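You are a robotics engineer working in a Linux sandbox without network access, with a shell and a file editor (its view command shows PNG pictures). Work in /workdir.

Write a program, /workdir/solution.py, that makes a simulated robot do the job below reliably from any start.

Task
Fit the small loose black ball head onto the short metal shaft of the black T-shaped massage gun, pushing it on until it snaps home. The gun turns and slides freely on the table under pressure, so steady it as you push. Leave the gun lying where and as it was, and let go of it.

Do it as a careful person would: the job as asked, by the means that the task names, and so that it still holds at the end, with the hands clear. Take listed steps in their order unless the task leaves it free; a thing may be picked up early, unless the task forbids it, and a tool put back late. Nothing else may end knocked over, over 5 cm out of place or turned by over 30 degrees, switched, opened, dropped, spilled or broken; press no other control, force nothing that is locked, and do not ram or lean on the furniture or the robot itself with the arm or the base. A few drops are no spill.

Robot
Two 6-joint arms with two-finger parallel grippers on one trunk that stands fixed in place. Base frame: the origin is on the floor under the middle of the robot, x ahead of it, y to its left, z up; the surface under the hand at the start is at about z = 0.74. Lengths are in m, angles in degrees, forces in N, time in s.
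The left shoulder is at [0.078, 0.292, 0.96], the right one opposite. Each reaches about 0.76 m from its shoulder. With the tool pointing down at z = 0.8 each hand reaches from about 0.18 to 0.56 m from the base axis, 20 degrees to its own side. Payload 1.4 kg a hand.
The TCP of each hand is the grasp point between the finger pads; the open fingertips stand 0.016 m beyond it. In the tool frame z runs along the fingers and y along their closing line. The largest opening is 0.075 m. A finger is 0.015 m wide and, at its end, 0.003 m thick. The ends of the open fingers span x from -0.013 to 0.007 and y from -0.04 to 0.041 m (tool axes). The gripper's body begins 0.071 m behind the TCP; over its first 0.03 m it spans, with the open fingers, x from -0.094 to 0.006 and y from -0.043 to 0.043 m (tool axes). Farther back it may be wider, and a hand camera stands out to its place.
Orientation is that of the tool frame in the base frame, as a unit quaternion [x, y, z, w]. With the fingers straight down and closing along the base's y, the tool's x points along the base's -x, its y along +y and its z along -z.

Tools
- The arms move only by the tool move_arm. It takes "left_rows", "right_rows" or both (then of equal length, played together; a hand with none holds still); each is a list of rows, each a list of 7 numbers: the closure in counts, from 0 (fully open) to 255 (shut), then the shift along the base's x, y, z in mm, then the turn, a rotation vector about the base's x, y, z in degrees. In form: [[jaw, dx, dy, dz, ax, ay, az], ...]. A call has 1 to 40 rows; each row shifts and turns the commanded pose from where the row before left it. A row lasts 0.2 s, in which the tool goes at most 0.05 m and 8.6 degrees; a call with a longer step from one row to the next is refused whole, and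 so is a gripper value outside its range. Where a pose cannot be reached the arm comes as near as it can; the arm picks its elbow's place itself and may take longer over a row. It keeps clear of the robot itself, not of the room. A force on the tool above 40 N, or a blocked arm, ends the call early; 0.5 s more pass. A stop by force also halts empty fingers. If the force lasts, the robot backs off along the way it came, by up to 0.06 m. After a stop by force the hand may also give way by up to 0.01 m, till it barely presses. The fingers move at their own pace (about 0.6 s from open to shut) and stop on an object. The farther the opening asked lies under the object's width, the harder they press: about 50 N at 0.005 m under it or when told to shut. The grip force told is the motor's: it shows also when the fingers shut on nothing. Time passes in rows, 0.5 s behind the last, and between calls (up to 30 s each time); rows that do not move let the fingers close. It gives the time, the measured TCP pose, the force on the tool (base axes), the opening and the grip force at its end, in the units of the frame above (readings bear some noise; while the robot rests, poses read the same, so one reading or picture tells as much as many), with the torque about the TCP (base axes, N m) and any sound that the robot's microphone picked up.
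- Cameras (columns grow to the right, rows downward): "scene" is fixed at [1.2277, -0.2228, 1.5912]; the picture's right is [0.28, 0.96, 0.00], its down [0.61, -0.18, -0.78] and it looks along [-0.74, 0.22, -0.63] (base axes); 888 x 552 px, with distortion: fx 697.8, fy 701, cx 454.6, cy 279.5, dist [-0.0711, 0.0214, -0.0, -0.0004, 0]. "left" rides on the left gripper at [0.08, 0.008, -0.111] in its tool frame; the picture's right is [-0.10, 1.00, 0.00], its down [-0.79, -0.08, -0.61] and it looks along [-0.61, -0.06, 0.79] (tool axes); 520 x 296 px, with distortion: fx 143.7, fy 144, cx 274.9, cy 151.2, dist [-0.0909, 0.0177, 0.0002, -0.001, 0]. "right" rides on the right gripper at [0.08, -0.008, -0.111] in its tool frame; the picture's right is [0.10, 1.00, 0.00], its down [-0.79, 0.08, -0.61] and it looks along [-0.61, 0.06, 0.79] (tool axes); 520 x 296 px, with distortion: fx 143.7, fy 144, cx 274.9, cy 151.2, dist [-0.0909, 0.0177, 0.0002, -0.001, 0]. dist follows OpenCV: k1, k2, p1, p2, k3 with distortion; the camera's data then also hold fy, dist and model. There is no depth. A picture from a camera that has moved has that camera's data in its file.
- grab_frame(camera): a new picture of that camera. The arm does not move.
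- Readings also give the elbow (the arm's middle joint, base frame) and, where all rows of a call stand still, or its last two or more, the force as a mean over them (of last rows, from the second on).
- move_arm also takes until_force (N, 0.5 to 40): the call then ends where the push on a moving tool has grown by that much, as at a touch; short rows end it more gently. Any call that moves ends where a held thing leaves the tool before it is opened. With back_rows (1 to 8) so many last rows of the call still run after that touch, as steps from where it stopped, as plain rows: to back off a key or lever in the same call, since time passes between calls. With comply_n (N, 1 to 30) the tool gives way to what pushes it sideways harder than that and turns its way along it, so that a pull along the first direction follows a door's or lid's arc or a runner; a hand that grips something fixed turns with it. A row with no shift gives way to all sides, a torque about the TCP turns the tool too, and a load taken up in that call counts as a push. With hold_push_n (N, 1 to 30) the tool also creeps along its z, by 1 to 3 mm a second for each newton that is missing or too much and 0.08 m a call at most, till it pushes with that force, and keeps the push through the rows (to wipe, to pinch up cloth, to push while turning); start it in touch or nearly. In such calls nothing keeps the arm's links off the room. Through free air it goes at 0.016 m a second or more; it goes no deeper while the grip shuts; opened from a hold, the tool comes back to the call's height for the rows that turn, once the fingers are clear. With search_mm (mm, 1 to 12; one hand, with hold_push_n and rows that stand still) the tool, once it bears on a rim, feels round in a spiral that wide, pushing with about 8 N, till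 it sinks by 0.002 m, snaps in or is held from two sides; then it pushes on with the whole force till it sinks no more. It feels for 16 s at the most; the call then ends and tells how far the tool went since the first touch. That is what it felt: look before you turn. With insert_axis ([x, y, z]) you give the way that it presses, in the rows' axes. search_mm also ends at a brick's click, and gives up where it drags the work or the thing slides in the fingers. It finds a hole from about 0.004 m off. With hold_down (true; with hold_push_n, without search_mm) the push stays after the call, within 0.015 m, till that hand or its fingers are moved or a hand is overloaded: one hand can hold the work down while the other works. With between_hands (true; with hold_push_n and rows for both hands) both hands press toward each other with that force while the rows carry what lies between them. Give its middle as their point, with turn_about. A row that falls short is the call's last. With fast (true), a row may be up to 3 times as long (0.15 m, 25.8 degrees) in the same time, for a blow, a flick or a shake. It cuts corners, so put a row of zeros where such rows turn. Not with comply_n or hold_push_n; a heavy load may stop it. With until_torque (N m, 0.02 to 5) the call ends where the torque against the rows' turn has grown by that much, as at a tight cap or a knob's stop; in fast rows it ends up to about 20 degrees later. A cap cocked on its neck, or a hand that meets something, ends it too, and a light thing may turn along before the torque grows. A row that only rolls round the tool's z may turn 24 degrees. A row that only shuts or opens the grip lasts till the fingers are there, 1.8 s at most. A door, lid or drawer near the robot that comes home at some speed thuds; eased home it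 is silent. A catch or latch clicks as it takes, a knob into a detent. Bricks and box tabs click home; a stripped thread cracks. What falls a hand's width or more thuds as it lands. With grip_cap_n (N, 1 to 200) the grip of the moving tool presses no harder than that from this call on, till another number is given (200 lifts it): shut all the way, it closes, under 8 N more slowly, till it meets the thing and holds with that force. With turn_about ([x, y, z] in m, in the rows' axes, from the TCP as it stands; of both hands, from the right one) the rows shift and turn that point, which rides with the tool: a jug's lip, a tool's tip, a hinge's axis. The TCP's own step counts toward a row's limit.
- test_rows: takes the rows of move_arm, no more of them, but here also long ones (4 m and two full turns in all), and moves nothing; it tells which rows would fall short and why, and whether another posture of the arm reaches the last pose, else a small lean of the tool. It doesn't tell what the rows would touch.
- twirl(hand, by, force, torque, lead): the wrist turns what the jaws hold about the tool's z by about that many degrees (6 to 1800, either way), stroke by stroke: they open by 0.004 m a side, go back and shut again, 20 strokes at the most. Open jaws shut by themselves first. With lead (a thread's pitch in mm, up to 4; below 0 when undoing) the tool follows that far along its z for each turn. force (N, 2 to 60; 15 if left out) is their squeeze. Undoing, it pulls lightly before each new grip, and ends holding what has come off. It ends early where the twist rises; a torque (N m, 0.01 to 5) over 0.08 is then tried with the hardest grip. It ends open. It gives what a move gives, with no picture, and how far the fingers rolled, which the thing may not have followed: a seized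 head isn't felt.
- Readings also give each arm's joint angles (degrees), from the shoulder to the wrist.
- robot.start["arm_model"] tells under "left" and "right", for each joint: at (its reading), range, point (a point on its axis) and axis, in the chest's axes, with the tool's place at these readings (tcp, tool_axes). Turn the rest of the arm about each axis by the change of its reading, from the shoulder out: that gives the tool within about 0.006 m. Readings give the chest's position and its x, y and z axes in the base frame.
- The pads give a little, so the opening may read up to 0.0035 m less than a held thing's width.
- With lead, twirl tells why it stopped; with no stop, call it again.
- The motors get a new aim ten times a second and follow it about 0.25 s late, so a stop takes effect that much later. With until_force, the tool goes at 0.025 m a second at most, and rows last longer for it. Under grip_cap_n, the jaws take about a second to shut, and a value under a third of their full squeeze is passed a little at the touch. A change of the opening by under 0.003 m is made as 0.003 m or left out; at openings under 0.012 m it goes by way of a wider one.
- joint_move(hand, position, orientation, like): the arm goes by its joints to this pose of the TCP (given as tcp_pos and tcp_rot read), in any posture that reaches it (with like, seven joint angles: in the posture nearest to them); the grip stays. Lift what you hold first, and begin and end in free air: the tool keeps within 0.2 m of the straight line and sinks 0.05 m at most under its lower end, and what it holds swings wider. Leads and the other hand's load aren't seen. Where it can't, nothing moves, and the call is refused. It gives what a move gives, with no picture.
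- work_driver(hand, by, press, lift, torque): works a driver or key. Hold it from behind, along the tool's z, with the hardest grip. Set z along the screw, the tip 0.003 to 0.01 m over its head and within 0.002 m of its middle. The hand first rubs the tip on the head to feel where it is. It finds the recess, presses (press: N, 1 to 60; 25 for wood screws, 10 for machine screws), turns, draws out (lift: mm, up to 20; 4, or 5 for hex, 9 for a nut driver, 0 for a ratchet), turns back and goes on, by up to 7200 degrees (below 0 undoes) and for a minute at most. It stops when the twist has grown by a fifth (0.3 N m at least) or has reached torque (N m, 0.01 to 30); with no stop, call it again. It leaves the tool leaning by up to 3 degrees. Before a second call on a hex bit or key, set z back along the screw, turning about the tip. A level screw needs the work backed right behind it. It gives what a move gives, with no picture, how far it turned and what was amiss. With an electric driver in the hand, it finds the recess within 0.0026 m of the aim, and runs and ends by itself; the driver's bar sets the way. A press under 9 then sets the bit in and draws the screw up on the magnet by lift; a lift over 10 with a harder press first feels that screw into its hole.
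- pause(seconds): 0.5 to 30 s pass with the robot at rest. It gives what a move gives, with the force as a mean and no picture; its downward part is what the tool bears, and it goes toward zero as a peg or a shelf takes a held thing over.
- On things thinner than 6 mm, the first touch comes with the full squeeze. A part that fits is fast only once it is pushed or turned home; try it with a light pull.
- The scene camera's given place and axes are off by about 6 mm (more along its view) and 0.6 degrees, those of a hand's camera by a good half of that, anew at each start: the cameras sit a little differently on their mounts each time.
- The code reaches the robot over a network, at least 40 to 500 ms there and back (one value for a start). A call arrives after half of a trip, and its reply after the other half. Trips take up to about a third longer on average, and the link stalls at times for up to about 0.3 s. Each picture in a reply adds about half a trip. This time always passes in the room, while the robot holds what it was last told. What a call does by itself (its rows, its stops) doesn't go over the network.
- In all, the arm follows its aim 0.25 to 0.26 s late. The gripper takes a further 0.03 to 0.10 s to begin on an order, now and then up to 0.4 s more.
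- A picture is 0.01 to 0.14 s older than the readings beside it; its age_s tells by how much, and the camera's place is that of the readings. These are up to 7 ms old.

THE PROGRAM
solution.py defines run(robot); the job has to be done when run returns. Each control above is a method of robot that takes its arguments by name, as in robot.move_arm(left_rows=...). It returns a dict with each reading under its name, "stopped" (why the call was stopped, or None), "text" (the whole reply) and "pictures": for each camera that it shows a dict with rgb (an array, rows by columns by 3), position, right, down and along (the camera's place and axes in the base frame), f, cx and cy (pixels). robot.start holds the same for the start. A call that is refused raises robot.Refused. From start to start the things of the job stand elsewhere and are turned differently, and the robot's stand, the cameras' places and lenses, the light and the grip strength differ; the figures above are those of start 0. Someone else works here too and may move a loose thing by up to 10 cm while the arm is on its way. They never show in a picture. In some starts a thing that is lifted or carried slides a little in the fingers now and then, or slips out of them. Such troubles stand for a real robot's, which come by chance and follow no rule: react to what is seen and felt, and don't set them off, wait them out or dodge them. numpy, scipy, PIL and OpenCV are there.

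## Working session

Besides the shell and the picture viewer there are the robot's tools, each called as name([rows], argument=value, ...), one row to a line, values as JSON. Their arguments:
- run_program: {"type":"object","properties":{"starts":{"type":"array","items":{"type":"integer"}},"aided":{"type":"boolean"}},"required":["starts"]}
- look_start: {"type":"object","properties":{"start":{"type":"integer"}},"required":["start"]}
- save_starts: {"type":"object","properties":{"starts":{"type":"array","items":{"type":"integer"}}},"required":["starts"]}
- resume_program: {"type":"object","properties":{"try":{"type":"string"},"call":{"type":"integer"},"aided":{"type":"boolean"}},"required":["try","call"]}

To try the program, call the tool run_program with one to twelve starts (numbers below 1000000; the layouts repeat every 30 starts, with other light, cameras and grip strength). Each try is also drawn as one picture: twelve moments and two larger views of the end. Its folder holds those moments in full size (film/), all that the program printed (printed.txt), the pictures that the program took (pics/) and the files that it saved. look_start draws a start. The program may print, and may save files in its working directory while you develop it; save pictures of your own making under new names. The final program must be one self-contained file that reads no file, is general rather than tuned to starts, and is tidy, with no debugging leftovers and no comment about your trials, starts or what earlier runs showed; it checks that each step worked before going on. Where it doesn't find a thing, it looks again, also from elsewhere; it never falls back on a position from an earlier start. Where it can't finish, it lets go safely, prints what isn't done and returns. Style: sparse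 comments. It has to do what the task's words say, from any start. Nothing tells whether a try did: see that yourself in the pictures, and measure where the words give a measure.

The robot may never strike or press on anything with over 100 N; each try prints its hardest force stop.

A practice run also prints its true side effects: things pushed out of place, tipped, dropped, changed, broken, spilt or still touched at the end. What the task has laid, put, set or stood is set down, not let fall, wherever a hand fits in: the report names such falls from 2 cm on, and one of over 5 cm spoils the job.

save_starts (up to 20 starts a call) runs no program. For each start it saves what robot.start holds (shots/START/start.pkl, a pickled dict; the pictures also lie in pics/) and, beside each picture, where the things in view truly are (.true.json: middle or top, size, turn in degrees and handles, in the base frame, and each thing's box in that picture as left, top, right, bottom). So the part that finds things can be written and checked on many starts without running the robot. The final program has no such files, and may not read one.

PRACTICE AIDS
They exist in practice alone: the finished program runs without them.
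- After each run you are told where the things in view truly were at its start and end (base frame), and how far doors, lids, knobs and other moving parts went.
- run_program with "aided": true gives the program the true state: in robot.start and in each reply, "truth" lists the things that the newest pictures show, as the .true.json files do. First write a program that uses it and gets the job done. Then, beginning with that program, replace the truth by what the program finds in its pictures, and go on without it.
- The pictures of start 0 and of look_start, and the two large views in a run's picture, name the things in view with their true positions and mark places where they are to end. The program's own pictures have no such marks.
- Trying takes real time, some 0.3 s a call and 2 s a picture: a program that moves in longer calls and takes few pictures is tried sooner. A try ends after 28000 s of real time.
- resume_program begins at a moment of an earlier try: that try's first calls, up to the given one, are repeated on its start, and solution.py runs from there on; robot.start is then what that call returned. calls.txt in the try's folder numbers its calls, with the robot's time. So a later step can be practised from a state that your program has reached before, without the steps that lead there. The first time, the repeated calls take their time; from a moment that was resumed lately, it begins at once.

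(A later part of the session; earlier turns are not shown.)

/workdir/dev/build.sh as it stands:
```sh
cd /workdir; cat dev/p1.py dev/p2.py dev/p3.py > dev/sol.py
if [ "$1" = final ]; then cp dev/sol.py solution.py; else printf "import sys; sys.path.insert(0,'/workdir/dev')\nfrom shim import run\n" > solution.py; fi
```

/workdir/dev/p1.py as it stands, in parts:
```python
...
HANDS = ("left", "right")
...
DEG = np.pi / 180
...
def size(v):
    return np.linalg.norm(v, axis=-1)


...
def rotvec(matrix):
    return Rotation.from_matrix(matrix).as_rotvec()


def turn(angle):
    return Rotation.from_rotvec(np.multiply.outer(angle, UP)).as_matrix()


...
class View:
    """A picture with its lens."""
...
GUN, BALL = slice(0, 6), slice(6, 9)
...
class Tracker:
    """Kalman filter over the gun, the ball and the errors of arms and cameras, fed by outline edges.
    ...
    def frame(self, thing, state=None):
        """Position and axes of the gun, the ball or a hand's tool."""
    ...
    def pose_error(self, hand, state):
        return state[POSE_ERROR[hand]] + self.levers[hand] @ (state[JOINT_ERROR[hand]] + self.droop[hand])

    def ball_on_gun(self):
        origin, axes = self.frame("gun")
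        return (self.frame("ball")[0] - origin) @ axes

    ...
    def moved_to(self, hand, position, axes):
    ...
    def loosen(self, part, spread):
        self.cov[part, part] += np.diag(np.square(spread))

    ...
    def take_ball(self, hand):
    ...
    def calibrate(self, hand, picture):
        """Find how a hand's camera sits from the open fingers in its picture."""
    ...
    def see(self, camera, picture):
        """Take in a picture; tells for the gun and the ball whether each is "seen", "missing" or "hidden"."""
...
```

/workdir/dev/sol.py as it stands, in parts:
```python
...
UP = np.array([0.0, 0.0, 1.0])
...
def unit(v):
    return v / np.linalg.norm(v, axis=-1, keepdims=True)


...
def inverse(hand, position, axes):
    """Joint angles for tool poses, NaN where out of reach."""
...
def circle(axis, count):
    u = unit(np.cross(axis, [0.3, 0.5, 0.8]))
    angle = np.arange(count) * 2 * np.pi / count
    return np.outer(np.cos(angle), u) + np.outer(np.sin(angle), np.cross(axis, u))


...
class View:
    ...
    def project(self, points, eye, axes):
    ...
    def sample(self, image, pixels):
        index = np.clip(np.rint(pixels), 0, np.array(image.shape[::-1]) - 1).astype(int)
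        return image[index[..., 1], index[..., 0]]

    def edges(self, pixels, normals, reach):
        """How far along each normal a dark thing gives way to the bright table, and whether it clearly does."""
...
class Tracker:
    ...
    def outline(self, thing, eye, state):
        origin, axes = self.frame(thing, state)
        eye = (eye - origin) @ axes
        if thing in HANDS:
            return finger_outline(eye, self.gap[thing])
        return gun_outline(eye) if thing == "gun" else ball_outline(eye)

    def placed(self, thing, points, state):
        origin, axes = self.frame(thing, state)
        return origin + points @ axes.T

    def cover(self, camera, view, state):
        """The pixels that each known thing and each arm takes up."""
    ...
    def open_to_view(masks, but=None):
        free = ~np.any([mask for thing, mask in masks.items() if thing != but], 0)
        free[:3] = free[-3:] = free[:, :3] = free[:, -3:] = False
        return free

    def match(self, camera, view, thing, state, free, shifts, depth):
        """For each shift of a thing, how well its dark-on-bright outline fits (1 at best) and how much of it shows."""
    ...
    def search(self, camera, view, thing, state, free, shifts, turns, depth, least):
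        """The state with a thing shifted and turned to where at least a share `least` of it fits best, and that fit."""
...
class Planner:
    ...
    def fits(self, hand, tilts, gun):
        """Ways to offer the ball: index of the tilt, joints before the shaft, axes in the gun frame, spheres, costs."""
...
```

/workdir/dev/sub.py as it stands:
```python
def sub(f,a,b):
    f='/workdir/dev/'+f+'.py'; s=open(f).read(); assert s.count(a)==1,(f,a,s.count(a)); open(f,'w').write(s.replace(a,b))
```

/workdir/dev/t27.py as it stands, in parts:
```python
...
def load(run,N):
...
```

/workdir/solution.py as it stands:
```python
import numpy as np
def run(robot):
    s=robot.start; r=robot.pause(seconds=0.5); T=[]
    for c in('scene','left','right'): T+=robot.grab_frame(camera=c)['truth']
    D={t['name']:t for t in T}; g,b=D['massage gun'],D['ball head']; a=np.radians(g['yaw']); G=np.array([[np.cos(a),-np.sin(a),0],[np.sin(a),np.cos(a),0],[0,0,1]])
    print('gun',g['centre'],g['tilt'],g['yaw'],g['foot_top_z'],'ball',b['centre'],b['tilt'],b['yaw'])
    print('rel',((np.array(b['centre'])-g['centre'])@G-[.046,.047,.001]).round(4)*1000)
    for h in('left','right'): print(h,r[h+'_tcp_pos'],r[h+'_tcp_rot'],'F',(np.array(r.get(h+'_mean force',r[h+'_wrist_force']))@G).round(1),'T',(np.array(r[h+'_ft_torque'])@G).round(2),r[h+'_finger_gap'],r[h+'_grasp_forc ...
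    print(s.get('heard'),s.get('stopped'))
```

```bash
cd /workdir/runs; cat > /tmp/gap.py <<'EOF'
import re,glob,sys
for f in sorted(glob.glob('/workdir/runs/0[4-6]*/log.txt')):
    out=[];prev={}
    for l in open(f):
        m=re.match(r'\s+(\d+)\s+[\d.]+ move (.*)',l)
        if not m: continue
        t=re.search(r'true\[(.*?)\] t(\d+)',l)
        for h,g in re.findall(r'([lr])\d+ p\[.*?\] F\[.*?\] g([\d.]+)',m[2]):
            g=float(g)
            if t and 20<g<33 and h in prev and 20<prev[h][0]<33 and (abs(g-prev[h][0])>0.8 or abs(int(t[2])-prev[h][1])>6):
                out.append(f"{m[1]}:{prev[h][0]}>{g} t{prev[h][1]}>{t[2]} [{','.join(str(round(float(x))) for x in t[1].split())}]")
            if t: prev[h]=g,int(t[2])
    if out: print(f.split('/')[-2],' | '.join(out[:3]))
EOF
python /tmp/gap.py | tail -60 | cut -c1-170; ls /workdir/runs/0[4-6]*/log.txt | wc -l
```

```text
046_start58 45:25.1>27.8 t3>3 [39,-1,-2]
046_start59 72:25.0>27.5 t53>52 [40,-1,-1] | 136:27.8>27.8 t56>37 [28,-10,-4] | 168:27.8>27.8 t36>44 [32,-10,-5]
047_start100 34:24.8>29.2 t2>25 [-145,-275,-6] | 74:24.8>28.8 t29>27 [-144,-274,-7] | 75:28.8>32.8 t27>27 [-144,-274,-7]
047_start101 53:25.2>29.1 t5>12 [-282,-101,-6] | 96:24.9>29.1 t26>25 [-276,-100,-7] | 152:24.9>29.1 t27>18 [-276,-101,-7]
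047_start103 38:25.0>29.1 t4>18 [155,81,-6] | 80:25.0>29.0 t26>28 [156,80,-7] | 143:24.8>28.9 t28>28 [159,75,-7]
047_start59 40:25.0>29.3 t7>27 [-68,-253,-7]
048_start100 26:24.8>24.8 t3>27 [-141,-267,44]
048_start103 37:25.1>25.1 t2>26 [140,75,41]
048_start59 30:25.3>25.3 t1>25 [-73,-261,59]
049_start103 38:25.0>25.0 t1>28 [188,68,52] | 157:25.0>25.0 t40>21 [40,-6,46] | 164:25.0>27.6 t22>22 [38,-4,0]
049_start105 48:25.1>27.7 t2>2 [39,1,3]
049_start106 49:25.0>27.7 t1>1 [39,2,1]
049_start107 65:25.0>27.5 t0>0 [40,0,4]
049_start108 60:24.6>26.8 t1>2 [41,2,0]
049_start109 53:24.8>27.4 t1>1 [40,1,-1]
049_start110 50:25.1>27.5 t1>1 [37,0,3]
049_start59 54:25.0>27.8 t3>3 [39,-4,0]
051_start103 58:25.1>27.8 t1>1 [40,-2,-1]
051_start107 56:25.0>27.6 t2>2 [39,2,1]
051_start111 49:25.5>28.3 t3>4 [38,0,1]
051_start112 43:25.4>27.8 t1>1 [39,0,2]
051_start113 54:25.1>27.8 t2>2 [39,4,3]
051_start114 57:25.0>27.6 t2>2 [38,1,3]
051_start115 49:25.3>25.3 t3>11 [61,6,42] | 53:25.3>25.3 t11>1 [49,-3,26] | 55:25.3>27.9 t1>3 [38,5,2]
051_start116 75:25.1>27.6 t1>2 [40,3,-1]
052_start117 52:24.8>27.7 t3>3 [37,2,8]
052_start118 66:25.2>27.7 t25>25 [38,0,2] | 137:27.9>27.9 t25>41 [30,-10,-6] | 191:27.7>27.7 t43>27 [61,-1,44]
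052_start119 47:25.3>27.7 t2>2 [39,-2,-1]
052_start120 58:25.3>28.2 t5>4 [38,0,2]
052_start121 46:25.0>27.7 t2>3 [37,2,1]
052_start122 67:24.8>27.3 t2>2 [38,1,0]
052_start123 56:25.5>27.9 t6>5 [38,-1,5]
052_start124 52:24.9>27.3 t2>3 [38,1,3]
053_start118 28:25.2>25.4 t3>11 [188,-280,52] | 78:25.0>27.7 t37>36 [37,2,5] | 183:27.7>27.7 t42>35 [57,-2,49]
053_start121 26:24.8>24.8 t2>15 [70,-78,51] | 74:24.6>27.3 t30>30 [37,-4,-7] | 397:27.3>27.3 t24>48 [51,4,45]
053_start124 38:24.9>24.9 t2>15 [87,147,57] | 99:24.6>27.3 t42>41 [34,-1,3] | 337:27.3>27.3 t43>56 [58,-13,40]
063_start130 57:25.1>27.8 t2>3 [37,0,2]
064_start135 32:25.0>25.0 t3>29 [80,-88,55] | 74:24.8>24.8 t21>7 [54,-6,45] | 81:24.8>27.4 t11>11 [40,0,0]
064_start136 28:24.9>24.9 t3>30 [-245,127,44] | 83:24.9>24.9 t27>9 [57,11,44] | 89:24.9>27.8 t10>10 [37,-3,1]
064_start137 25:24.6>25.0 t3>30 [1,-243,46] | 106:25.0>25.0 t29>5 [55,-2,41] | 116:25.0>27.7 t5>6 [40,-1,-1]
064_start163 52:24.9>24.9 t3>29 [146,77,49]
065_start135 29:25.1>25.1 t0>27 [81,-89,56] | 78:25.0>25.0 t25>2 [56,-6,44] | 88:25.0>27.6 t4>4 [38,1,1]
065_start138 44:24.7>24.7 t1>29 [-70,119,45] | 98:25.0>25.0 t22>6 [44,-9,47] | 105:25.0>27.6 t7>7 [40,0,-2]
065_start160 23:25.1>25.1 t0>26 [-144,-270,46] | 78:24.9>24.9 t27>9 [52,-1,55] | 84:24.9>27.6 t10>10 [38,1,3]
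065_start163 26:25.5>25.5 t3>30 [149,79,55] | 73:25.1>25.1 t25>13 [54,-4,50] | 80:25.1>27.5 t13>13 [36,3,2]
066_start139 60:24.8>27.6 t1>1 [39,-1,1]
066_start140 81:25.0>27.8 t0>1 [36,0,2]
066_start142 42:25.5>27.5 t3>2 [40,-3,-1] | 43:27.5>28.3 t2>3 [37,2,1]
066_start143 51:25.1>27.7 t1>0 [38,1,2]
066_start144 50:25.1>27.7 t3>3 [39,0,0]
066_start145 43:25.4>25.4 t10>3 [49,3,21] | 46:25.4>27.9 t4>3 [39,0,1]
066_start146 68:25.0>27.8 t0>1 [39,2,2]
066_start147 52:24.8>27.3 t2>2 [40,-1,0]
066_start148 48:25.4>27.9 t4>4 [37,2,3]
066_start149 58:25.5>28.0 t3>3 [41,-6,-3]
066_start150 47:25.4>27.9 t3>4 [39,2,9]
066_start193 53:25.3>28.1 t2>1 [37,5,6]
068_start153 49:25.5>27.9 t2>2 [39,2,2]
068_start155 50:25.1>27.9 t0>0 [37,2,0]
068_start157 59:25.2>27.8 t2>2 [37,1,1]
102
```

resume_program(try="072_start171", call=45, aided=true)

```text
start 171: the program ran to its end; ended at 57 s after 4 calls; force stops 0; side effects: gun head is still touched; massage gun is still touched; picture: runs/075_start171/film.png
truly, at the start (base frame, m): massage gun middle [0.426, 0.162, 0.76], turned -83.0 degrees; ball head middle [0.42, -0.11, 0.755], turned -90.0 degrees; mate cup middle [0.608, -0.267, 0.788], turned -90.0 degrees; flat side panel middle [0.665, 0.219, 0.74], its own corners [[0.559, 0.277, 0.74], [0.557, 0.165, 0.74], [0.772, 0.161, 0.74], [0.774, 0.273, 0.74]], 100% lying open; flask cup middle [0.608, -0.365, 0.972], turned -70.0 degrees; phone middle [0.697, -0.12, 0.79], turned -130.0 degrees; vacuum flask middle [0.608, -0.365, 0.857], turned -70.0 degrees; inner tier steel tube middle [0.617, 0.502, 0.951], turned -164.0 degrees; panel sleeve middle [0.616, 0.506, 0.951], turned -164.0 degrees; inner tier side panel middle [0.616, 0.506,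 0.85], its own corners [[0.6, 0.56, 0.758], [0.632, 0.452, 0.758], [0.632, 0.452, 0.942], [0.6, 0.56, 0.942]], 5% lying open; flat side panel middle [0.726, 0.211, 0.741], its own corners [[0.622, 0.273, 0.741], [0.615, 0.162, 0.741], [0.83, 0.148, 0.74], [0.837, 0.26, 0.74]], 100% lying open
truly, at the end (base frame, m): massage gun middle [0.336, 0.165, 0.76], turned -81.0 degrees; ball head middle [0.393, 0.081, 0.782], turned -58.0 degrees; flat side panel middle [0.665, 0.219, 0.74], its own corners [[0.559, 0.277, 0.74], [0.557, 0.165, 0.74], [0.772, 0.161, 0.74], [0.774, 0.273, 0.74]], 100% lying open; flat side panel middle [0.726, 0.211, 0.741], its own corners [[0.622, 0.273, 0.741], [0.615, 0.162, 0.741], [0.83, 0.148, 0.74], [0.837, 0.26, 0.74]], 100% lying open; phone middle [0.697, -0.12, 0.79], turned -130.0 degrees; inner tier steel tube middle [0.617, 0.502, 0.748], turned -164.0 degrees; panel sleeve middle [0.616, 0.506, 0.748], turned -164.0 degrees; inner tier side panel middle [0.616, 0.506, 0.85], its own corners [[0.6, 0.56, 0.758], [0.632, 0.452, 0.758], [0.632, 0.452, 0.942], [0.6, 0.56, 0.942]], 5% lying open; loose steel tube middle [0.779, 0.003, 0.745], turned -90.0 degrees; loose steel tube middle [0.791, -0.022, 0.745], turned -92.0 degrees; loose steel tube middle [0.82, -0.01, 0.745], turned -92.0 degrees
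truly, parts that move: carton lid turns from 0 (shut) to 170 (open) degrees: -0 at the start, -0 to -0 on the way, -0 at the end
gun [0.336, 0.165, 0.76] 1 -81.0 [0.737, 0.782] ball [0.393, 0.081, 0.782] 13 -58.0
rel [45.9 -3.8 21. ]
left [0.3726, 0.224, 0.7675] [0.609, 0.725, -0.262, 0.186] F [0.1 0.9 1.6] T [ 0.06  0.07 -0.01] 0.0429 58.0
right [0.3872, 0.0909, 0.8012] [0.439, 0.875, 0.187, -0.083] F [-0.6  2.3 -2.1] T [-0.02  0.08  0.04] 0.0255 57.5
None None
```

```bash
cd /workdir/dev; cat > /tmp/a.py <<'EOF'
from sol import *
import json
from PIL import Image
np.set_printoptions(precision=3,suppress=True)
Q={21:([0.4122,-0.1092,0.8212],[0.679,0.703,0.161,-0.134]),45:([0.3872,0.0909,0.8012],[0.439,0.875,0.187,-0.083]),60:([0.388,0.1099,0.7779],[0.426,0.879,0.208,-0.05])}
R={k:Rotation.from_quat(q[1]).as_matrix() for k,q in Q.items()}
u=R[21].T@UP
for k in R: print(k,R[k]@u,np.degrees(np.arccos((R[k]@u)[2])),np.degrees(inverse('right',np.array(Q[k][0]),R[k])).round(1))
d='/workdir/runs/072_start171/pics/'
j=json.load(open(d+'000_right.json'))
A0=np.array([j[k] for k in('right','down','along')]).T
for n in('019','022','026','046','050','054','058','063','071'):
    j=json.load(open(d+n+'_right.json')); A=np.array([j[k] for k in('right','down','along')]).T
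    if n=='019': continue
    if n=='022': v=A.T@UP
    g=np.asarray(Image.open(d+n+'_right.png').convert('L')).astype(float)[120:165,255:295]
    m=g<0.5*(g.min()+np.percentile(g,90))
    top=np.argmax(m[:,14:26].any(1)); 
    print(n,'up in base by readings',A@v,round(np.degrees(np.arccos((A@v)[2])),1),'top row',top, np.array(j['position']))
EOF
PYTHONPATH=.:$PYTHONPATH python /tmp/a.py
python - <<'EOF'
from PIL import Image, ImageDraw
n=['022_right','026_right','046_right','050_right','054_right']
im=Image.new('RGB',(5*320,320))
for i,f in enumerate(n):
    p=Image.open(f'/workdir/runs/072_start171/pics/{f}.png').crop((242,110,306,174)).resize((320,320),Image.BICUBIC).point(lambda v:min(255,int(255*(v/255)**0.6))); ImageDraw.Draw(p).text((4,4),f,fill='yellow')
    im.paste(p,(i*320,0))
im.save('/workdir/dev/s171b.png')
EOF
```

```text
21 [ 0. -0.  1.] 0.0 [ 13.3  30.3  98.9  29.3  23.  102.9]
45 [-0.227 -0.04   0.973] 13.304736519357261 [39.8 48.  71.8 29.9 17.2 95.6]
60 [-0.305 -0.051  0.951] 18.00172936503596 [42.3 50.9 72.8 22.  14.  96.5]
022 up in base by readings [0. 0. 1.] nan top row 8 [ 0.4   -0.082  0.905]
026 up in base by readings [0.019 0.01  1.   ] 1.0 top row 9 [ 0.397 -0.081  0.955]
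046 up in base by readings [0.001 0.041 0.999] 2.1 top row 9 [0.363 0.09  0.951]
050 up in base by readings [-0.012  0.025  1.   ] 1.5 top row 9 [0.361 0.098 0.933]
054 up in base by readings [-0.216 -0.022  0.976] 12.5 top row 9 [0.33  0.102 0.927]
058 up in base by readings [-0.239 -0.041  0.97 ] 14.0 top row 9 [0.327 0.109 0.906]
063 up in base by readings [-0.282 -0.034  0.959] 16.5 top row 8 [0.322 0.117 0.9  ]
071 up in base by readings [-0.294 -0.033  0.955] 17.2 top row 8 [0.321 0.119 0.898]/tmp/a.py:19: RuntimeWarning: invalid value encountered in arccos
  print(n,'up in base by readings',A@v,round(np.degrees(np.arccos((A@v)[2])),1),'top row',top, np.array(j['position']))
```

View /workdir/dev/s171b.png

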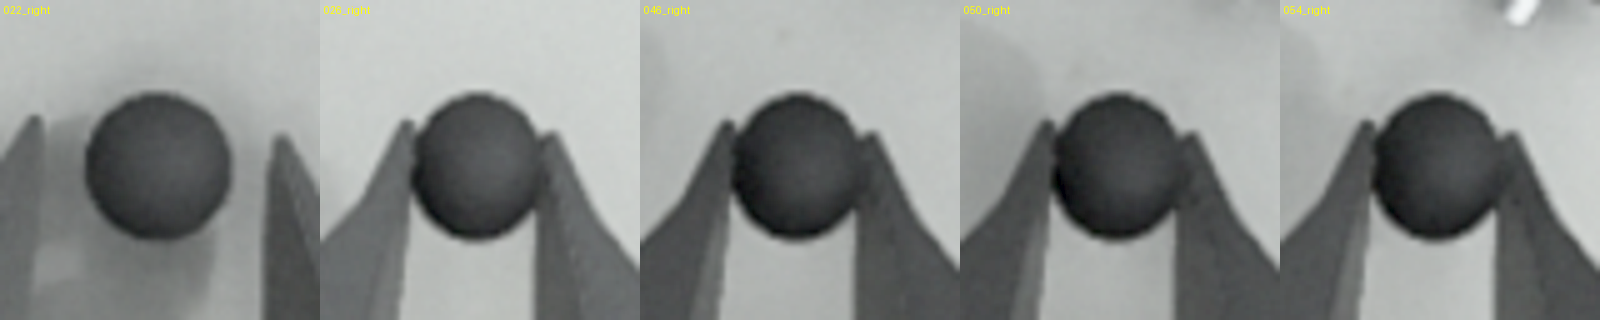

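```bash
cd /workdir/dev; cat > rp171.py <<'EOF'
import sys,os,glob,json,numpy as np
from PIL import Image
exec(open(os.environ.get('P1','/workdir/dev/p1.py')).read())
np.set_printoptions(precision=1,suppress=True,linewidth=250,sign=' ')
_fit=Tracker.fit
def fit(s,*a):
    r=_fit(s,*a); s.fits=getattr(s,'fits',[])+[r]; return r
Tracker.fit=fit
d='/workdir/runs/072_start171/pics/'
def pic(n):
    j=json.load(open(d+n+'.json')); j['rgb']=np.asarray(Image.open(d+n+'.png').convert('RGB')); return j
import pickle
st,_=pickle.load(open('/workdir/runs/076_start171/events.pkl','rb'))
k=Tracker(st)
for h in HANDS: k.calibrate(h,st['pictures'][h])
for c in('scene',*HANDS): k.see(c,st['pictures'][c])
gaps={'019_right':.055,'022_right':.046,'026_right':.0255,'040_left':.064,'043_left':.0429,'058_right':.0284}
for f in sorted(glob.glob(d+'*.png'))[3:]:
    n=os.path.basename(f)[:-4]; c=n[4:]
    if n>'080': break
    if n=='026_right': k.gap['right']=.0255; k.take_ball('right')
    if n=='043_left': k.gripped.add('gun'); k.loosen(GUN,[0.0015,0.0015,0.0005,0.005,0.01,0.03])
    if n in gaps: k.gap[c]=gaps[n]
    if n=='004_left':
        v=View(pic('005_right')); A=v.axes@k.mount['right'][1].T; k.moved_to('right',v.position-A@k.mount['right'][0],A)
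    k.fits=[]; r=k.see(c,pic(n)); l=([f[2:] for f in k.fits if f[0] is k.state]+[(0,{})])[0]
    print(n[:5],r['gun'][0]+r['ball'][0],len(k.fits),f'c{l[0]:.0f}',' '.join(f'{t[0]}{v[0]*100:.0f}/{v[1]*100:.0f}' for t,v in l[1].items()),'gun',k.state[:3]*1000,k.state[3:6]/DEG,'sd',np.sqrt(np.diag(k.cov))[3:5]/DEG,*[f'{h[0]}{k.pose_error(h,k.state)[3:]/DEG}' for h in HANDS])
EOF
bash build.sh
```

```text
(no output)
```

run_program(starts=[171], aided=true)

```text
start 171: the program ran to its end; ended at 100 s after 87 calls; force stops 0; side effects: none; picture: runs/076_start171/film.png
truly, at the start (base frame, m): massage gun middle [0.426, 0.162, 0.76], turned -83.0 degrees; ball head middle [0.42, -0.11, 0.755], turned -90.0 degrees; mate cup middle [0.608, -0.267, 0.788], turned -90.0 degrees; flat side panel middle [0.665, 0.219, 0.74], its own corners [[0.559, 0.277, 0.74], [0.557, 0.165, 0.74], [0.772, 0.161, 0.74], [0.774, 0.273, 0.74]], 100% lying open; flask cup middle [0.608, -0.365, 0.972], turned -70.0 degrees; phone middle [0.697, -0.12, 0.79], turned -130.0 degrees; vacuum flask middle [0.608, -0.365, 0.857], turned -70.0 degrees; inner tier steel tube middle [0.617, 0.502, 0.951], turned -164.0 degrees; panel sleeve middle [0.616, 0.506, 0.951], turned -164.0 degrees; inner tier side panel middle [0.616, 0.506, 0.85], its own corners [[0.6, 0.56, 0.758], [0.632, 0.452, 0.758], [0.632, 0.452, 0.942], [0.6, 0.56, 0.942]], 5% lying open; flat side panel middle [0.726, 0.211, 0.741], its own corners [[0.622, 0.273, 0.741], [0.615, 0.162, 0.741], [0.83, 0.148, 0.74], [0.837, 0.26, 0.74]], 100% lying open
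truly, at the end (base frame, m): massage gun middle [0.432, 0.062, 0.76], turned -80.0 degrees; ball head middle [0.491, -0.003, 0.761], turned -62.0 degrees; flat side panel middle [0.665, 0.219, 0.74], its own corners [[0.559, 0.277, 0.74], [0.557, 0.165, 0.74], [0.772, 0.161, 0.74], [0.774, 0.273, 0.74]], 100% lying open; flat side panel middle [0.726, 0.211, 0.741], its own corners [[0.622, 0.273, 0.741], [0.615, 0.162, 0.741], [0.83, 0.148, 0.74], [0.837, 0.26, 0.74]], 100% lying open; mate cup middle [0.608, -0.267, 0.788], turned -90.0 degrees; phone middle [0.697, -0.12, 0.79], turned -130.0 degrees; inner tier side panel middle [0.616, 0.506, 0.85], its own corners [[0.6, 0.56, 0.758], [0.632, 0.452, 0.758], [0.632, 0.452, 0.942], [0.6, 0.56, 0.942]], 5% lying open; vacuum flask middle [0.608, -0.365, 0.857], turned -70.0 degrees; inner tier steel tube middle [0.617, 0.502, 0.748], turned -164.0 degrees; panel sleeve middle [0.616, 0.506, 0.748], turned -164.0 degrees; loose steel tube middle [0.779, 0.003, 0.745], turned -90.0 degrees; loose steel tube middle [0.791, -0.022, 0.745], turned -92.0 degrees; carton lid middle [0.783, -0.188, 0.795], turned to -0.0 degrees (shut 0.0, open 170.0); green carton middle [0.783, -0.188, 0.767], turned -130.0 degrees; loose steel tube middle [0.82, -0.01, 0.745], turned -92.0 degrees; loose steel tube middle [0.825, -0.042, 0.745], turned -92.0 degrees
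truly, parts that move: carton lid turns from 0 (shut) to 170 (open) degrees: -0 at the start, -0 to -0 on the way, -0 at the end
```

```bash
cd /workdir/dev; python rp171.py | tail -26 | cut -c1-190; python - <<'EOF'
from PIL import Image, ImageDraw
n=['029_left','034_left','040_left','043_left','046_right','050_right']
im=Image.new('RGB',(3*520,2*296))
for i,f in enumerate(n):
    p=Image.open(f'/workdir/runs/072_start171/pics/{f}.png'); ImageDraw.Draw(p).text((4,4),f,fill='yellow')
    im.paste(p,(i%3*520,i//3*296))
im.save('/workdir/dev/s171c.png')
EOF
```

```text
019_r hs 1 c0 b100/100 gun [ 428.6  172.6  760.2] [  0.9   0.  -83.4] sd [ 0.3  0.2] l[ 3.1 -0.4 -2.7] r[-2.   3.  -0.8]
022_r hs 1 c0 b100/100 gun [ 428.6  172.7  760.2] [  0.9   0.  -83.4] sd [ 0.3  0.2] l[ 3.1 -0.4 -2.7] r[-2.   3.  -0.9]
026_r hs 1 c1 b50/50 gun [ 428.6  172.7  760.2] [  0.9   0.  -83.4] sd [ 0.3  0.2] l[ 3.1 -0.4 -2.7] r[-2.   2.9 -0.8]
027_s ss 2 c0 g80/100 b29/31 gun [ 428.6  172.6  760.2] [  0.9   0.  -83.4] sd [ 0.3  0.2] l[ 3.1 -0.4 -2.7] r[-2.   2.9 -0.8]
029_l sh 6 c2 g62/96 l95/100 gun [ 344.6  177.8  760.3] [  1.1   0.  -81.7] sd [ 0.3  0.2] l[ 1.6 -3.1 -3.1] r[-2.   2.9 -1. ]
032_s ss 2 c0 g73/100 b31/31 gun [ 340.8  176.7  760.3] [  1.    0.  -81.4] sd [ 0.2  0.2] l[ 1.6 -3.1 -3.1] r[-2.   2.9 -1. ]
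034_l ss 2 c3 g84/100 b52/52 l100/100 gun [ 341.8  176.8  760.2] [  1.    0.1 -81.5] sd [ 0.2  0.2] l[ 1.9 -3.  -3. ] r[-2.   2.8 -1.1]
036_l ss 1 c7 g86/96 b40/50 l96/96 gun [ 341.6  177.   760.2] [  1.    0.1 -81.4] sd [ 0.2  0.2] l[ 1.6 -3.2 -3.2] r[-2.   2.8 -1. ]
040_l ss 1 c4 g84/88 b42/42 gun [ 341.6  177.1  760.2] [  1.    0.1 -81.4] sd [ 0.2  0.2] l[ 2.  -3.1 -3.2] r[-2.   2.8 -1. ]
041_s ss 2 c1 g72/96 b31/31 gun [ 341.5  177.1  760.1] [  1.    0.1 -81.5] sd [ 0.2  0.2] l[ 1.9 -3.  -3.2] r[-2.   2.8 -1. ]
043_l ss 1 c1 g60/63 b48/48 gun [ 341.   176.7  760.2] [  1.    0.3 -81.5] sd [ 0.3  0.3] l[ 2.  -3.  -3.3] r[-2.   2.8 -1. ]
046_r hs 3 c1 b50/50 gun [ 341.   176.7  760.1] [  1.    0.3 -81.5] sd [ 0.3  0.3] l[ 2.  -3.  -3.3] r[-2.7  1.6 -1. ]
047_l ss 1 c2 g60/63 b23/31 gun [ 340.5  175.8  760.2] [  1.    0.4 -81.4] sd [ 0.3  0.2] l[ 2.  -3.  -3.2] r[-2.7  1.5 -1.1]
048_s sh 1 c0 g11/11 gun [ 340.6  175.8  760.2] [  1.    0.3 -81.4] sd [ 0.2  0.2] l[ 2.  -3.  -3.2] r[-2.7  1.5 -1.1]
050_r ss 4 c45 g32/55 b48/48 gun [ 338.8  178.   759.9] [  4.5  -0.9 -82.1] sd [ 0.8  1.2] l[ 2.  -3.2 -3.5] r[-2.4  8.7 -1. ]
054_r ss 2 c14 g31/54 b50/50 gun [ 337.8  176.8  760. ] [  5.2   1.6 -82. ] sd [ 0.8  1. ] l[ 2.1 -3.2 -3.5] r[-4.3  9.2 -1.8]
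058_r ss 2 c7 g30/52 b54/54 gun [ 338.6  177.2  759.8] [  5.6   1.6 -82.1] sd [ 0.8  0.9] l[ 2.1 -3.2 -3.5] r[-4.6  9.1 -2.1]
059_l sh 1 c18 g48/50 gun [ 337.6  177.   759.7] [  3.5   1.  -81.8] sd [ 0.6  0.6] l[ 2.8 -5.  -4.1] r[-5.6 10.8 -1.9]
061_s sh 2 c2 g11/15 gun [ 337.8  176.5  759.3] [  3.    0.6 -82.5] sd [ 0.5  0.6] l[ 2.6 -4.8 -4.5] r[-5.9 11.2 -2.6]
063_r ss 2 c4 g31/56 b48/48 gun [ 338.   176.9  759.2] [  3.1   0.7 -82.5] sd [ 0.5  0.6] l[ 2.6 -4.8 -4.5] r[-6.  11.2 -2.7]
064_l sh 2 c0 g47/49 gun [ 338.   176.9  759.2] [  3.1   0.6 -82.6] sd [ 0.5  0.6] l[ 2.7 -4.9 -4.5] r[-6.  11.2 -2.7]
071_r ss 2 c3 g34/54 b48/48 gun [ 338.   176.9  759.3] [  3.1   0.7 -82.6] sd [ 0.5  0.6] l[ 2.7 -4.9 -4.5] r[-6.1 11.4 -2.8]
072_l sh 2 c4 g47/49 gun [ 337.9  177.   759.1] [  3.1   0.7 -82.6] sd [ 0.5  0.6] l[ 2.7 -4.9 -4.4] r[-6.1 11.4 -2.8]
076_r ss 2 c4 g33/56 b48/48 gun [ 337.9  176.9  759.1] [  3.2   0.7 -82.6] sd [ 0.5  0.6] l[ 2.8 -4.9 -4.5] r[-6.2 11.5 -2.8]
077_l sh 1 c0 g47/50 gun [ 337.9  176.9  759.1] [  3.2   0.7 -82.6] sd [ 0.5  0.5] l[ 2.8 -4.9 -4.4] r[-6.3 11.5 -2.8]
079_r ss 2 c3 g34/57 b48/48 gun [ 337.8  176.9  759.1] [  3.2   0.7 -82.6] sd [ 0.5  0.5] l[ 2.8 -5.  -4.5] r[-6.5 11.5 -2.9]
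```

View /workdir/dev/s171c.png

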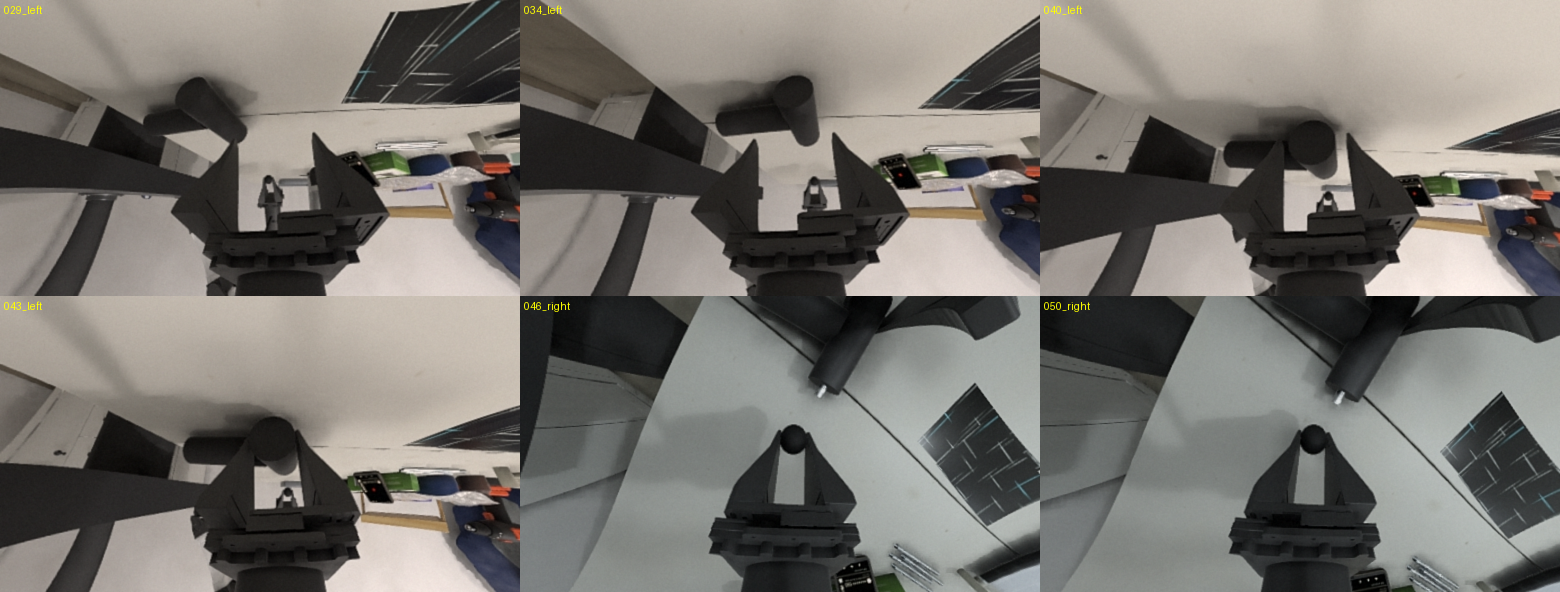

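```bash
cd /workdir/dev; cat > /tmp/b.py <<'EOF'
import re
src=open('/workdir/dev/rp171.py').read()
src=src.replace("if n>'080': break","if n>'051': break").replace("    print(n[:5]","    if n in('046_right','050_right'): draw(n,c,prior)\n    if 0: print(n[:5]").replace("    k.fits=[];","    prior=k.state.copy(); k.fits=[];")
pre='''
TILES=[]
def draw(n,c,prior):
    v=View(pic(n))
    for i,st in enumerate([prior]+[f[0] for f in k.fits][:3]):
        eye,ax=k.eye(c,v,st); p,nn=k.outline('gun',eye,st); px=v.project(k.placed('gun',p,st),eye,ax)
        free=k.open_to_view(k.cover(c,v,st),'gun'); sh=v.sample(free,px)
        im=(255*(v.rgb/255)**0.55).astype(np.uint8)[0:125,190:370]; im=cv2.resize(im,None,fx=2.2,fy=2.2,interpolation=cv2.INTER_CUBIC)
        for q,s in zip(px,sh): cv2.circle(im,tuple(np.rint((q-[190,0]+.5)*2.2).astype(int).tolist()),1,(0,255,0) if s else (255,0,0),-1)
        cv2.putText(im,n[:3]+(' prior' if i==0 else f' c{k.fits[i-1][2]:.0f} '+str(np.round(k.fits[i-1][3].get('gun',0),2))),(3,265),0,.5,(255,255,0))
        TILES.append(im)
'''
exec(pre+src)
Image.fromarray(np.vstack([np.hstack(TILES[:4]),np.hstack(TILES[4:8])])).save('/workdir/dev/s171d.png')
EOF
python /tmp/b.py
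```

```text
(no output)
```

View /workdir/dev/s171d.png

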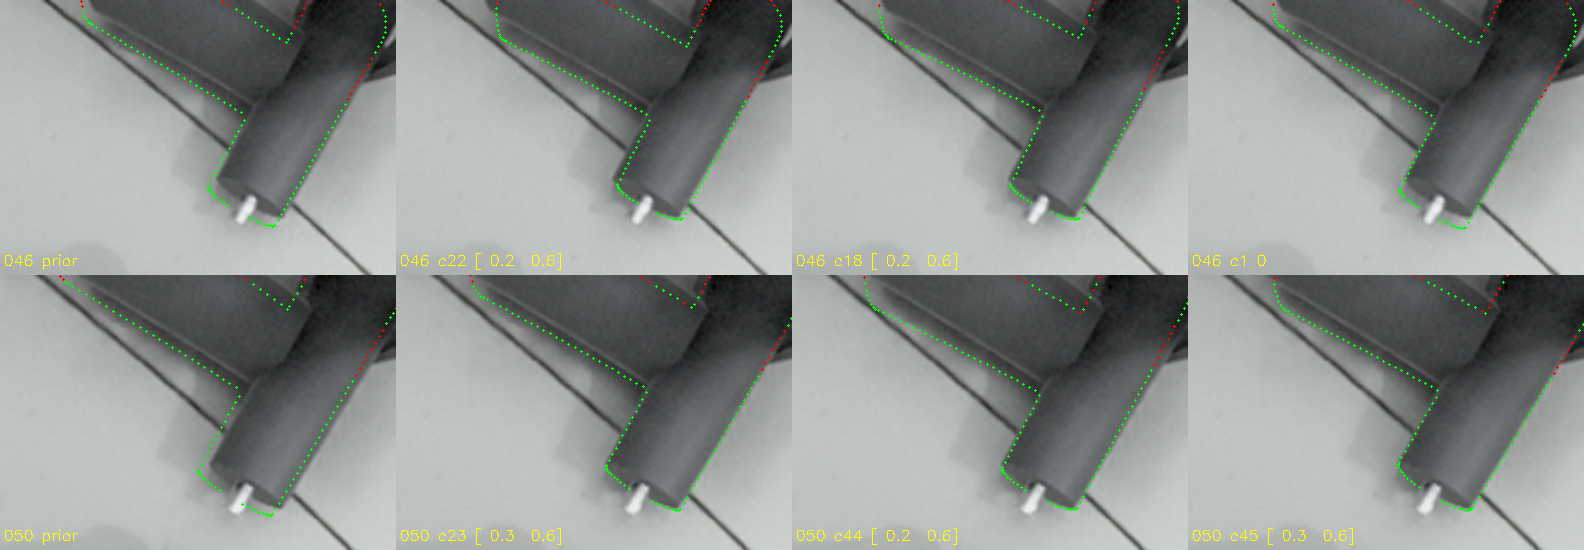

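```bash
cd /workdir/dev; cat > /tmp/b.py <<'EOF'
src=open('/workdir/dev/rp171.py').read()
src=src.replace("if n>'080': break","if n>'064': break").replace("    print(n[:5]","    if n in('050_right','063_right'): draw(n,c)\n    if 0: print(n[:5]")
pre='''
def draw(n,c):
    v=View(pic(n)); st=k.state
    eye,ax=k.eye(c,v,st); p,nn=k.outline('gun',eye,st); px=v.project(k.placed('gun',p,st),eye,ax); N=unit(v.project(k.placed('gun',p+.001*nn,st),eye,ax)-px)
    free=k.open_to_view(k.cover(c,v,st),'gun'); sh=v.sample(free,px); off,clear=v.edges(px,N,np.full(len(px),2.))
    steps=np.arange(-6,6.1,1.25)+.25-.25
    steps=np.array([-5,-2.5,-1.25,0,1.25,2.5,5,8])
    for i in np.flatnonzero(sh&clear)[::4]:
        line=px[i]+N[i]*(off[i]+steps)[:,None]; pr=map_coordinates(v.grey,[line[:,1],line[:,0]],order=1)
        print(n[:3],(p[i]*1000).round(),f'{off[i]:4.1f}',pr.round().astype(int),f'steep {(pr[4]-pr[2])/(pr[5]-pr[1]):.2f} wide {(pr[4]-pr[2])/(pr[6]-pr[0]):.2f}')
'''
exec(pre+src)
EOF
python /tmp/b.py | head -40
```

```text
050 [-95. -21.   4.]  1.0 [ 11  10  11  16  24  24   0   0] steep 0.90 wide -1.16
050 [-19. -21.   4.]  0.0 [ 33  31  33  47  63  64  65  61] steep 0.91 wide 0.94
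050 [ -3. -21.   4.]  0.1 [  35   34   39   66   91   97  101  110] steep 0.83 wide 0.79
050 [-64.  21.   2.] -0.1 [  55   53   57   83  110  113  111  113] steep 0.88 wide 0.93
050 [-51.  21.   2.] -0.1 [  56   57   62   81  103  108  114  118] steep 0.80 wide 0.71
050 [-38.  21.   2.] -0.1 [  62   56   61   86  115  118  117  122] steep 0.88 wide 0.99
050 [-25.  21.   2.] -0.3 [  62   57   60   88  123  123  125  131] steep 0.97 wide 1.02
050 [-13.  21.   2.] -0.3 [  65   57   64  100  139  145  145  149] steep 0.86 wide 0.95
050 [-105.   21.    3.]  0.5 [ 13  14  18  52  93  89  25  27] steep 1.00 wide 6.20
050 [  0. -21.  -0.] -0.0 [  37   43   45   71  101  105  111  126] steep 0.90 wide 0.77
050 [  0. -18. -12.] -0.1 [  40   47   50   61   73   76   90  110] steep 0.81 wide 0.46
050 [  0.  12. -18.] -0.6 [  50   49   52   84  116  119  126  139] steep 0.91 wide 0.85
050 [ 0. 19. -8.] -0.3 [  63   47   50  105  148  153  150  158] steep 0.92 wide 1.11
050 [  0.  21.   3.] -0.4 [  57   50   54   96  134  144  149  148] steep 0.84 wide 0.86
050 [-44. -77.  -8.]  1.4 [ 28  39  45  56  69  76  86  92] steep 0.66 wide 0.41
050 [-44. -94.  -8.]  0.6 [ 39  47  55  66  79  87  94  48] steep 0.59 wide 0.43
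050 [ -44. -108.   -8.]  0.5 [ 40  52  64  76  92  97  51  94] steep 0.61 wide 2.37
050 [ -43. -115.    6.] -1.3 [ 47  41  44  55  65  71  80  85] steep 0.71 wide 0.65
063 [-29. -21.  -1.] -0.6 [ 30  24  26  34  44  45  51  60] steep 0.81 wide 0.82
063 [-10. -21.  -1.] -0.3 [ 33  31  34  43  55  57  68  86] steep 0.82 wide 0.62
063 [-70.  20.   7.] -0.1 [  50   50   55   88  120  126  127  133] steep 0.86 wide 0.85
063 [-57.  20.   7.] -0.2 [  58   53   57   94  130  134  133  138] steep 0.91 wide 0.98
063 [-45.  20.   7.] -0.3 [  65   59   67   98  127  134  136  145] steep 0.81 wide 0.86
063 [-32.  20.   7.] -0.4 [  72   67   71  103  137  141  144  151] steep 0.89 wide 0.92
063 [-19.  20.   7.] -0.3 [  73   68   71  111  153  155  155  162] steep 0.93 wide 1.00
063 [-3. 20.  7.] -0.3 [  73   65   70  112  160  163  164  171] steep 0.93 wide 0.99
063 [-105.   16.   14.] -0.0 [  22   22   30   77  127  138  137  141] steep 0.83 wide 0.84
063 [  0. -18.  11.] -1.1 [ 34  32  32  44  56  55  64  83] steep 1.04 wide 0.80
063 [  0. -21.  -0.] -0.4 [ 39  40  41  56  72  73  78  92] steep 0.97 wide 0.82
063 [  0. -18. -12.] -0.7 [ 34  32  33  46  60  62  66  82] steep 0.91 wide 0.87
063 [ 0. 19. -8.]  0.1 [  74   74   75  116  151  155  152  149] steep 0.93 wide 0.97
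063 [  0.  18.  12.] -0.3 [  89   95  101  129  158  161  160  162] steep 0.86 wide 0.79
063 [  0.   8.  19.]  0.2 [  80   76   75  113  142  143  145  147] steep 1.01 wide 1.03
063 [  0. -12.  18.] -1.2 [ 35  35  35  47  58  58  66  78] steep 0.98 wide 0.73
063 [-43. -49.  -5.]  0.6 [ 43  29  32  39  47  54  69  84] steep 0.59 wide 0.58
063 [-43. -77.  -5.]  1.9 [ 41  49  54  63  72  79  88  94] steep 0.59 wide 0.37
063 [-43. -91.  -5.]  0.9 [ 41  50  55  66  80  86  96  93] steep 0.70 wide 0.45
063 [ -43. -108.   -5.]  0.8 [ 49  58  66  76  96  98  73  50] steep 0.75 wide 1.21
```

```bash
cd /workdir/dev; nproc; cat > ev.py <<'EOF'
"""P1=file ev.py OUT RUNGLOB... : replay recorded events; errors of the ball-on-gun estimate and of the ball's tilt while fitting"""
import os
os.environ['OMP_NUM_THREADS']=os.environ['OPENBLAS_NUM_THREADS']='1'
import sys,pickle,glob,numpy as np
from multiprocessing import Pool
exec(open(os.environ.get('P1','/workdir/dev/p1.py')).read())
cv2.setNumThreads(1)
_fit=Tracker.fit
def fit(s,*a):
    r=_fit(s,*a); s.fits=getattr(s,'fits',[])+[r]; return r
Tracker.fit=fit
def one(d):
    st,EV=pickle.load(open(d+'/events.pkl','rb')); k=Tracker(st); R=[]; up=None; seen=[0,0,0]
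    for name,a,T,n,g in EV:
        if n>130: break
        if name=='follow' and n==0: continue
        if name in('see','follow'): k.gripped=set(g)
        k.fits=[]; r=getattr(k,name)(*a); last=([f[2:] for f in k.fits if f[0] is k.state]+[(0,{})])[0]
        if name=='take_ball' and up is None: up=k.frame(a[0])[1].T@UP if T['ball head']['tilt']<5 else False
        if name in('lose_ball','seat_ball'): up=False
        if name=='see':
            seen[0]+=1; seen[1]+=r['gun']=='seen'; seen[2]+=r['ball']=='seen'
        if name=='see' and 'massage gun' in T and 'ball head' in T:
            gn,b=T['massage gun'],T['ball head']; G=turn(gn['yaw']*DEG); t=np.array(gn['centre'])+G@[.046,.047,.001]
            true=(np.array(b['centre'])-t)@G*1000; e=k.ball_on_gun()*1000-true
            if k.carrier==a[0] and size(true-[28,0,0])<16 and 'gun' in g:
                tilt=np.degrees(np.arccos((k.frame(a[0])[1]@up)[2]))-b['tilt'] if up is not None and up is not False else np.nan
                R.append([n,*e,tilt,np.degrees(np.arccos(k.frame('gun')[1][2,2]))-gn['tilt'],last[0],np.degrees(rotvec(k.frame('gun')[1]@G.T)[2])])
    return os.path.basename(d),np.array(R).reshape(-1,8),seen
if __name__=='__main__':
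    ds=[d for p in sys.argv[2:] for d in sorted(glob.glob(f'/workdir/runs/{p}')) if os.path.exists(d+'/events.pkl')]
    with Pool(os.cpu_count()) as p: res=p.map(one,ds,1)
    pickle.dump(res,open(sys.argv[1],'wb'))
EOF
cat > evs.py <<'EOF'
import sys,pickle,numpy as np,warnings
warnings.simplefilter('ignore')
np.set_printoptions(precision=2,suppress=True,linewidth=200)
for f in sys.argv[1:]:
    res=pickle.load(open(f,'rb')); M=np.array([np.nanmean(r[1][:,1:],0) for r in res if len(r[1])]); X=np.array([np.nanmax(abs(r[1][:,1:]),0) for r in res if len(r[1])]); N=[r[0] for r in res if len(r[1])]
    print(f,len(M),'seen',np.sum([r[2] for r in res],0),'\n  cols x y z balltilt guntilt clash yaw\n  mean',np.nanmean(M,0),'\n  sd  ',np.nanstd(M,0),'\n  max90',np.nanpercentile(X,90,0),'\n  max ',np.nanmax(X,0),[N[i][:3]+'/'+N[i][9:] for i in np.nanargmax(X,0)])
EOF
cp p1.py /tmp/A.py; time P1=/tmp/A.py python ev.py /tmp/A.pkl '046*' '049*' '051*' '052*' '06[3-8]*' '076*'; python evs.py /tmp/A.pkl
```

```text
2
/tmp/A.pkl 54 seen [2698 2463 2124] 
  cols x y z balltilt guntilt clash yaw
  mean [ 0.36 -0.12  0.44 -0.78  0.22  1.92  0.01] 
  sd   [0.43 0.5  1.16 1.23 0.54 0.98 0.73] 
  max90 [1.5  1.56 3.09 2.9  1.25 7.67 1.03] 
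  max  [ 7.39  3.24  4.37  4.37  2.   15.28  3.62] ['046/59', '051/111', '046/58', '046/52', '046/104', '051/111', '051/113']
real	6m39.125s
user	12m41.622s
sys	0m14.024s
```

```bash
cd /workdir/dev; cat > /tmp/e.py <<'EOF'
from sub import sub
sub('p1', """from scipy.ndimage import binary_opening, distance_transform_edt, map_coordinates
""", """from scipy.ndimage import binary_opening, distance_transform_edt, map_coordinates, median_filter
""")
sub('p1', '''        """How far along each normal a dark thing gives way to the bright table, and whether it clearly does."""
''', '''        """How far along each normal a dark thing gives way to the bright table, whether it clearly does, and a weight.

        The weight is low for edges that are softer than the others, as the borders of shadows are.
        """
''')
sub('p1', """        steep = share[:, 15] - share[:, 5] > 0.55
        return offset, (bright > 1.5 * dark) & steep & (abs(offset) < reach)
""", """        steepness = share[:, 15] - share[:, 5]
        clear = (bright > 1.5 * dark) & (steepness > 0.55) & (abs(offset) < reach)
        crispness = median_filter(steepness, 5) / np.percentile(np.r_[steepness[clear], 0.55], 70)
        return offset, clear, np.clip((crispness - 0.7) / 0.2, 0.1, 1) ** 2
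""")
sub('p1', """            offset, clear = view.edges(""", """            offset, clear, crisp = view.edges(""")
sub('p1', """                weight = (clear & shown) / (1 + ((offset - slope @ step) / (2 * blur * scale)) ** 2) ** 2 / blur ** 2
""", """                outlying = (offset - slope @ step) / (2 * blur * scale)
                weight = (clear & shown) * crisp / (blur * (1 + outlying ** 2)) ** 2
""")
EOF
PYTHONPATH=. python /tmp/e.py; python rp171.py | tail -15 | cut -c1-190;  cp p1.py /tmp/B.py; time P1=/tmp/B.py python ev.py /tmp/B.pkl '046*' '049*' '051*' '052*' '06[3-8]*' '076*'; python evs.py /tmp/B.pkl
```

```text
046_r ss 2 c3 g31/51 b48/50 gun [ 340.2  177.   760.2] [  1.    0.3 -81.5] sd [ 0.3  0.3] l[ 2.  -3.  -3.3] r[-3.6  1.9 -1. ]
047_l ss 1 c0 g60/63 b21/33 gun [ 340.2  176.9  760.2] [  1.    0.3 -81.5] sd [ 0.3  0.2] l[ 2.  -3.  -3.3] r[-3.8  1.8 -0.9]
048_s sh 1 c0 g10/10 gun [ 340.3  176.9  760.2] [  1.    0.3 -81.5] sd [ 0.2  0.2] l[ 2.  -3.  -3.3] r[-3.9  1.8 -1. ]
050_r ss 2 c1 g31/49 b48/50 gun [ 340.1  176.8  760.2] [  1.    0.4 -81.5] sd [ 0.3  0.2] l[ 2.  -3.  -3.3] r[-4.   1.8 -1. ]
054_r ss 2 c2 g28/51 b50/50 gun [ 339.7  176.4  760.2] [  1.    0.4 -81.5] sd [ 0.3  0.2] l[ 2.  -3.  -3.3] r[-4.2  1.9 -1.4]
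058_r ss 2 c2 g26/48 b58/58 gun [ 339.6  176.2  760.2] [  1.    0.3 -81.5] sd [ 0.3  0.2] l[ 2.  -3.  -3.3] r[-4.3  2.1 -1.5]
059_l sh 1 c0 g47/49 gun [ 339.6  176.2  760.2] [  1.    0.3 -81.5] sd [ 0.2  0.2] l[ 2.  -3.  -3.3] r[-4.3  2.1 -1.5]
061_s sh 1 c1 g15/15 gun [ 339.6  176.4  760.2] [  0.9   0.3 -81.5] sd [ 0.2  0.2] l[ 2.  -2.9 -3.3] r[-4.3  2.2 -1.5]
063_r ss 2 c1 g33/53 b48/48 gun [ 339.6  176.4  760.2] [  0.9   0.3 -81.5] sd [ 0.3  0.2] l[ 2.  -2.9 -3.3] r[-4.4  2.1 -1.6]
064_l sh 1 c0 g46/48 gun [ 339.6  176.4  760.3] [  1.    0.3 -81.5] sd [ 0.2  0.2] l[ 2.  -2.9 -3.3] r[-4.4  2.1 -1.6]
071_r ss 2 c1 g34/51 b46/46 gun [ 339.7  176.4  760.3] [  1.    0.3 -81.5] sd [ 0.3  0.2] l[ 2.  -2.9 -3.3] r[-4.4  2.  -1.6]
072_l sh 1 c4 g45/48 gun [ 339.6  176.5  760.1] [  1.    0.3 -81.5] sd [ 0.2  0.2] l[ 2.  -2.9 -3.3] r[-4.4  2.  -1.6]
076_r ss 2 c2 g33/53 b48/48 gun [ 339.6  176.4  760.1] [  1.    0.3 -81.5] sd [ 0.3  0.2] l[ 2.  -2.9 -3.3] r[-4.4  1.7 -1.5]
077_l sh 1 c0 g45/48 gun [ 339.5  176.4  760.1] [  1.    0.2 -81.5] sd [ 0.3  0.2] l[ 2.  -2.9 -3.3] r[-4.4  1.7 -1.5]
079_r ss 2 c2 g35/55 b48/48 gun [ 339.5  176.5  760.1] [  1.    0.2 -81.5] sd [ 0.3  0.2] l[ 2.  -2.9 -3.3] r[-4.6  1.6 -1.7]
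/tmp/B.pkl 54 seen [2698 2491 2129] 
  cols x y z balltilt guntilt clash yaw
  mean [ 0.35 -0.11  0.33 -0.69  0.19  1.86 -0.05] 
  sd   [0.4  0.5  1.06 1.28 0.47 0.92 0.54] 
  max90 [1.25 1.34 2.93 2.96 1.18 7.6  1.05] 
  max  [ 2.04  1.9   4.47  4.57  1.57 12.98  1.67] ['046/100', '046/52', '046/58', '046/52', '064/137', '051/111', '051/111']
real	6m44.701s
user	12m57.003s
sys	0m10.518s
```

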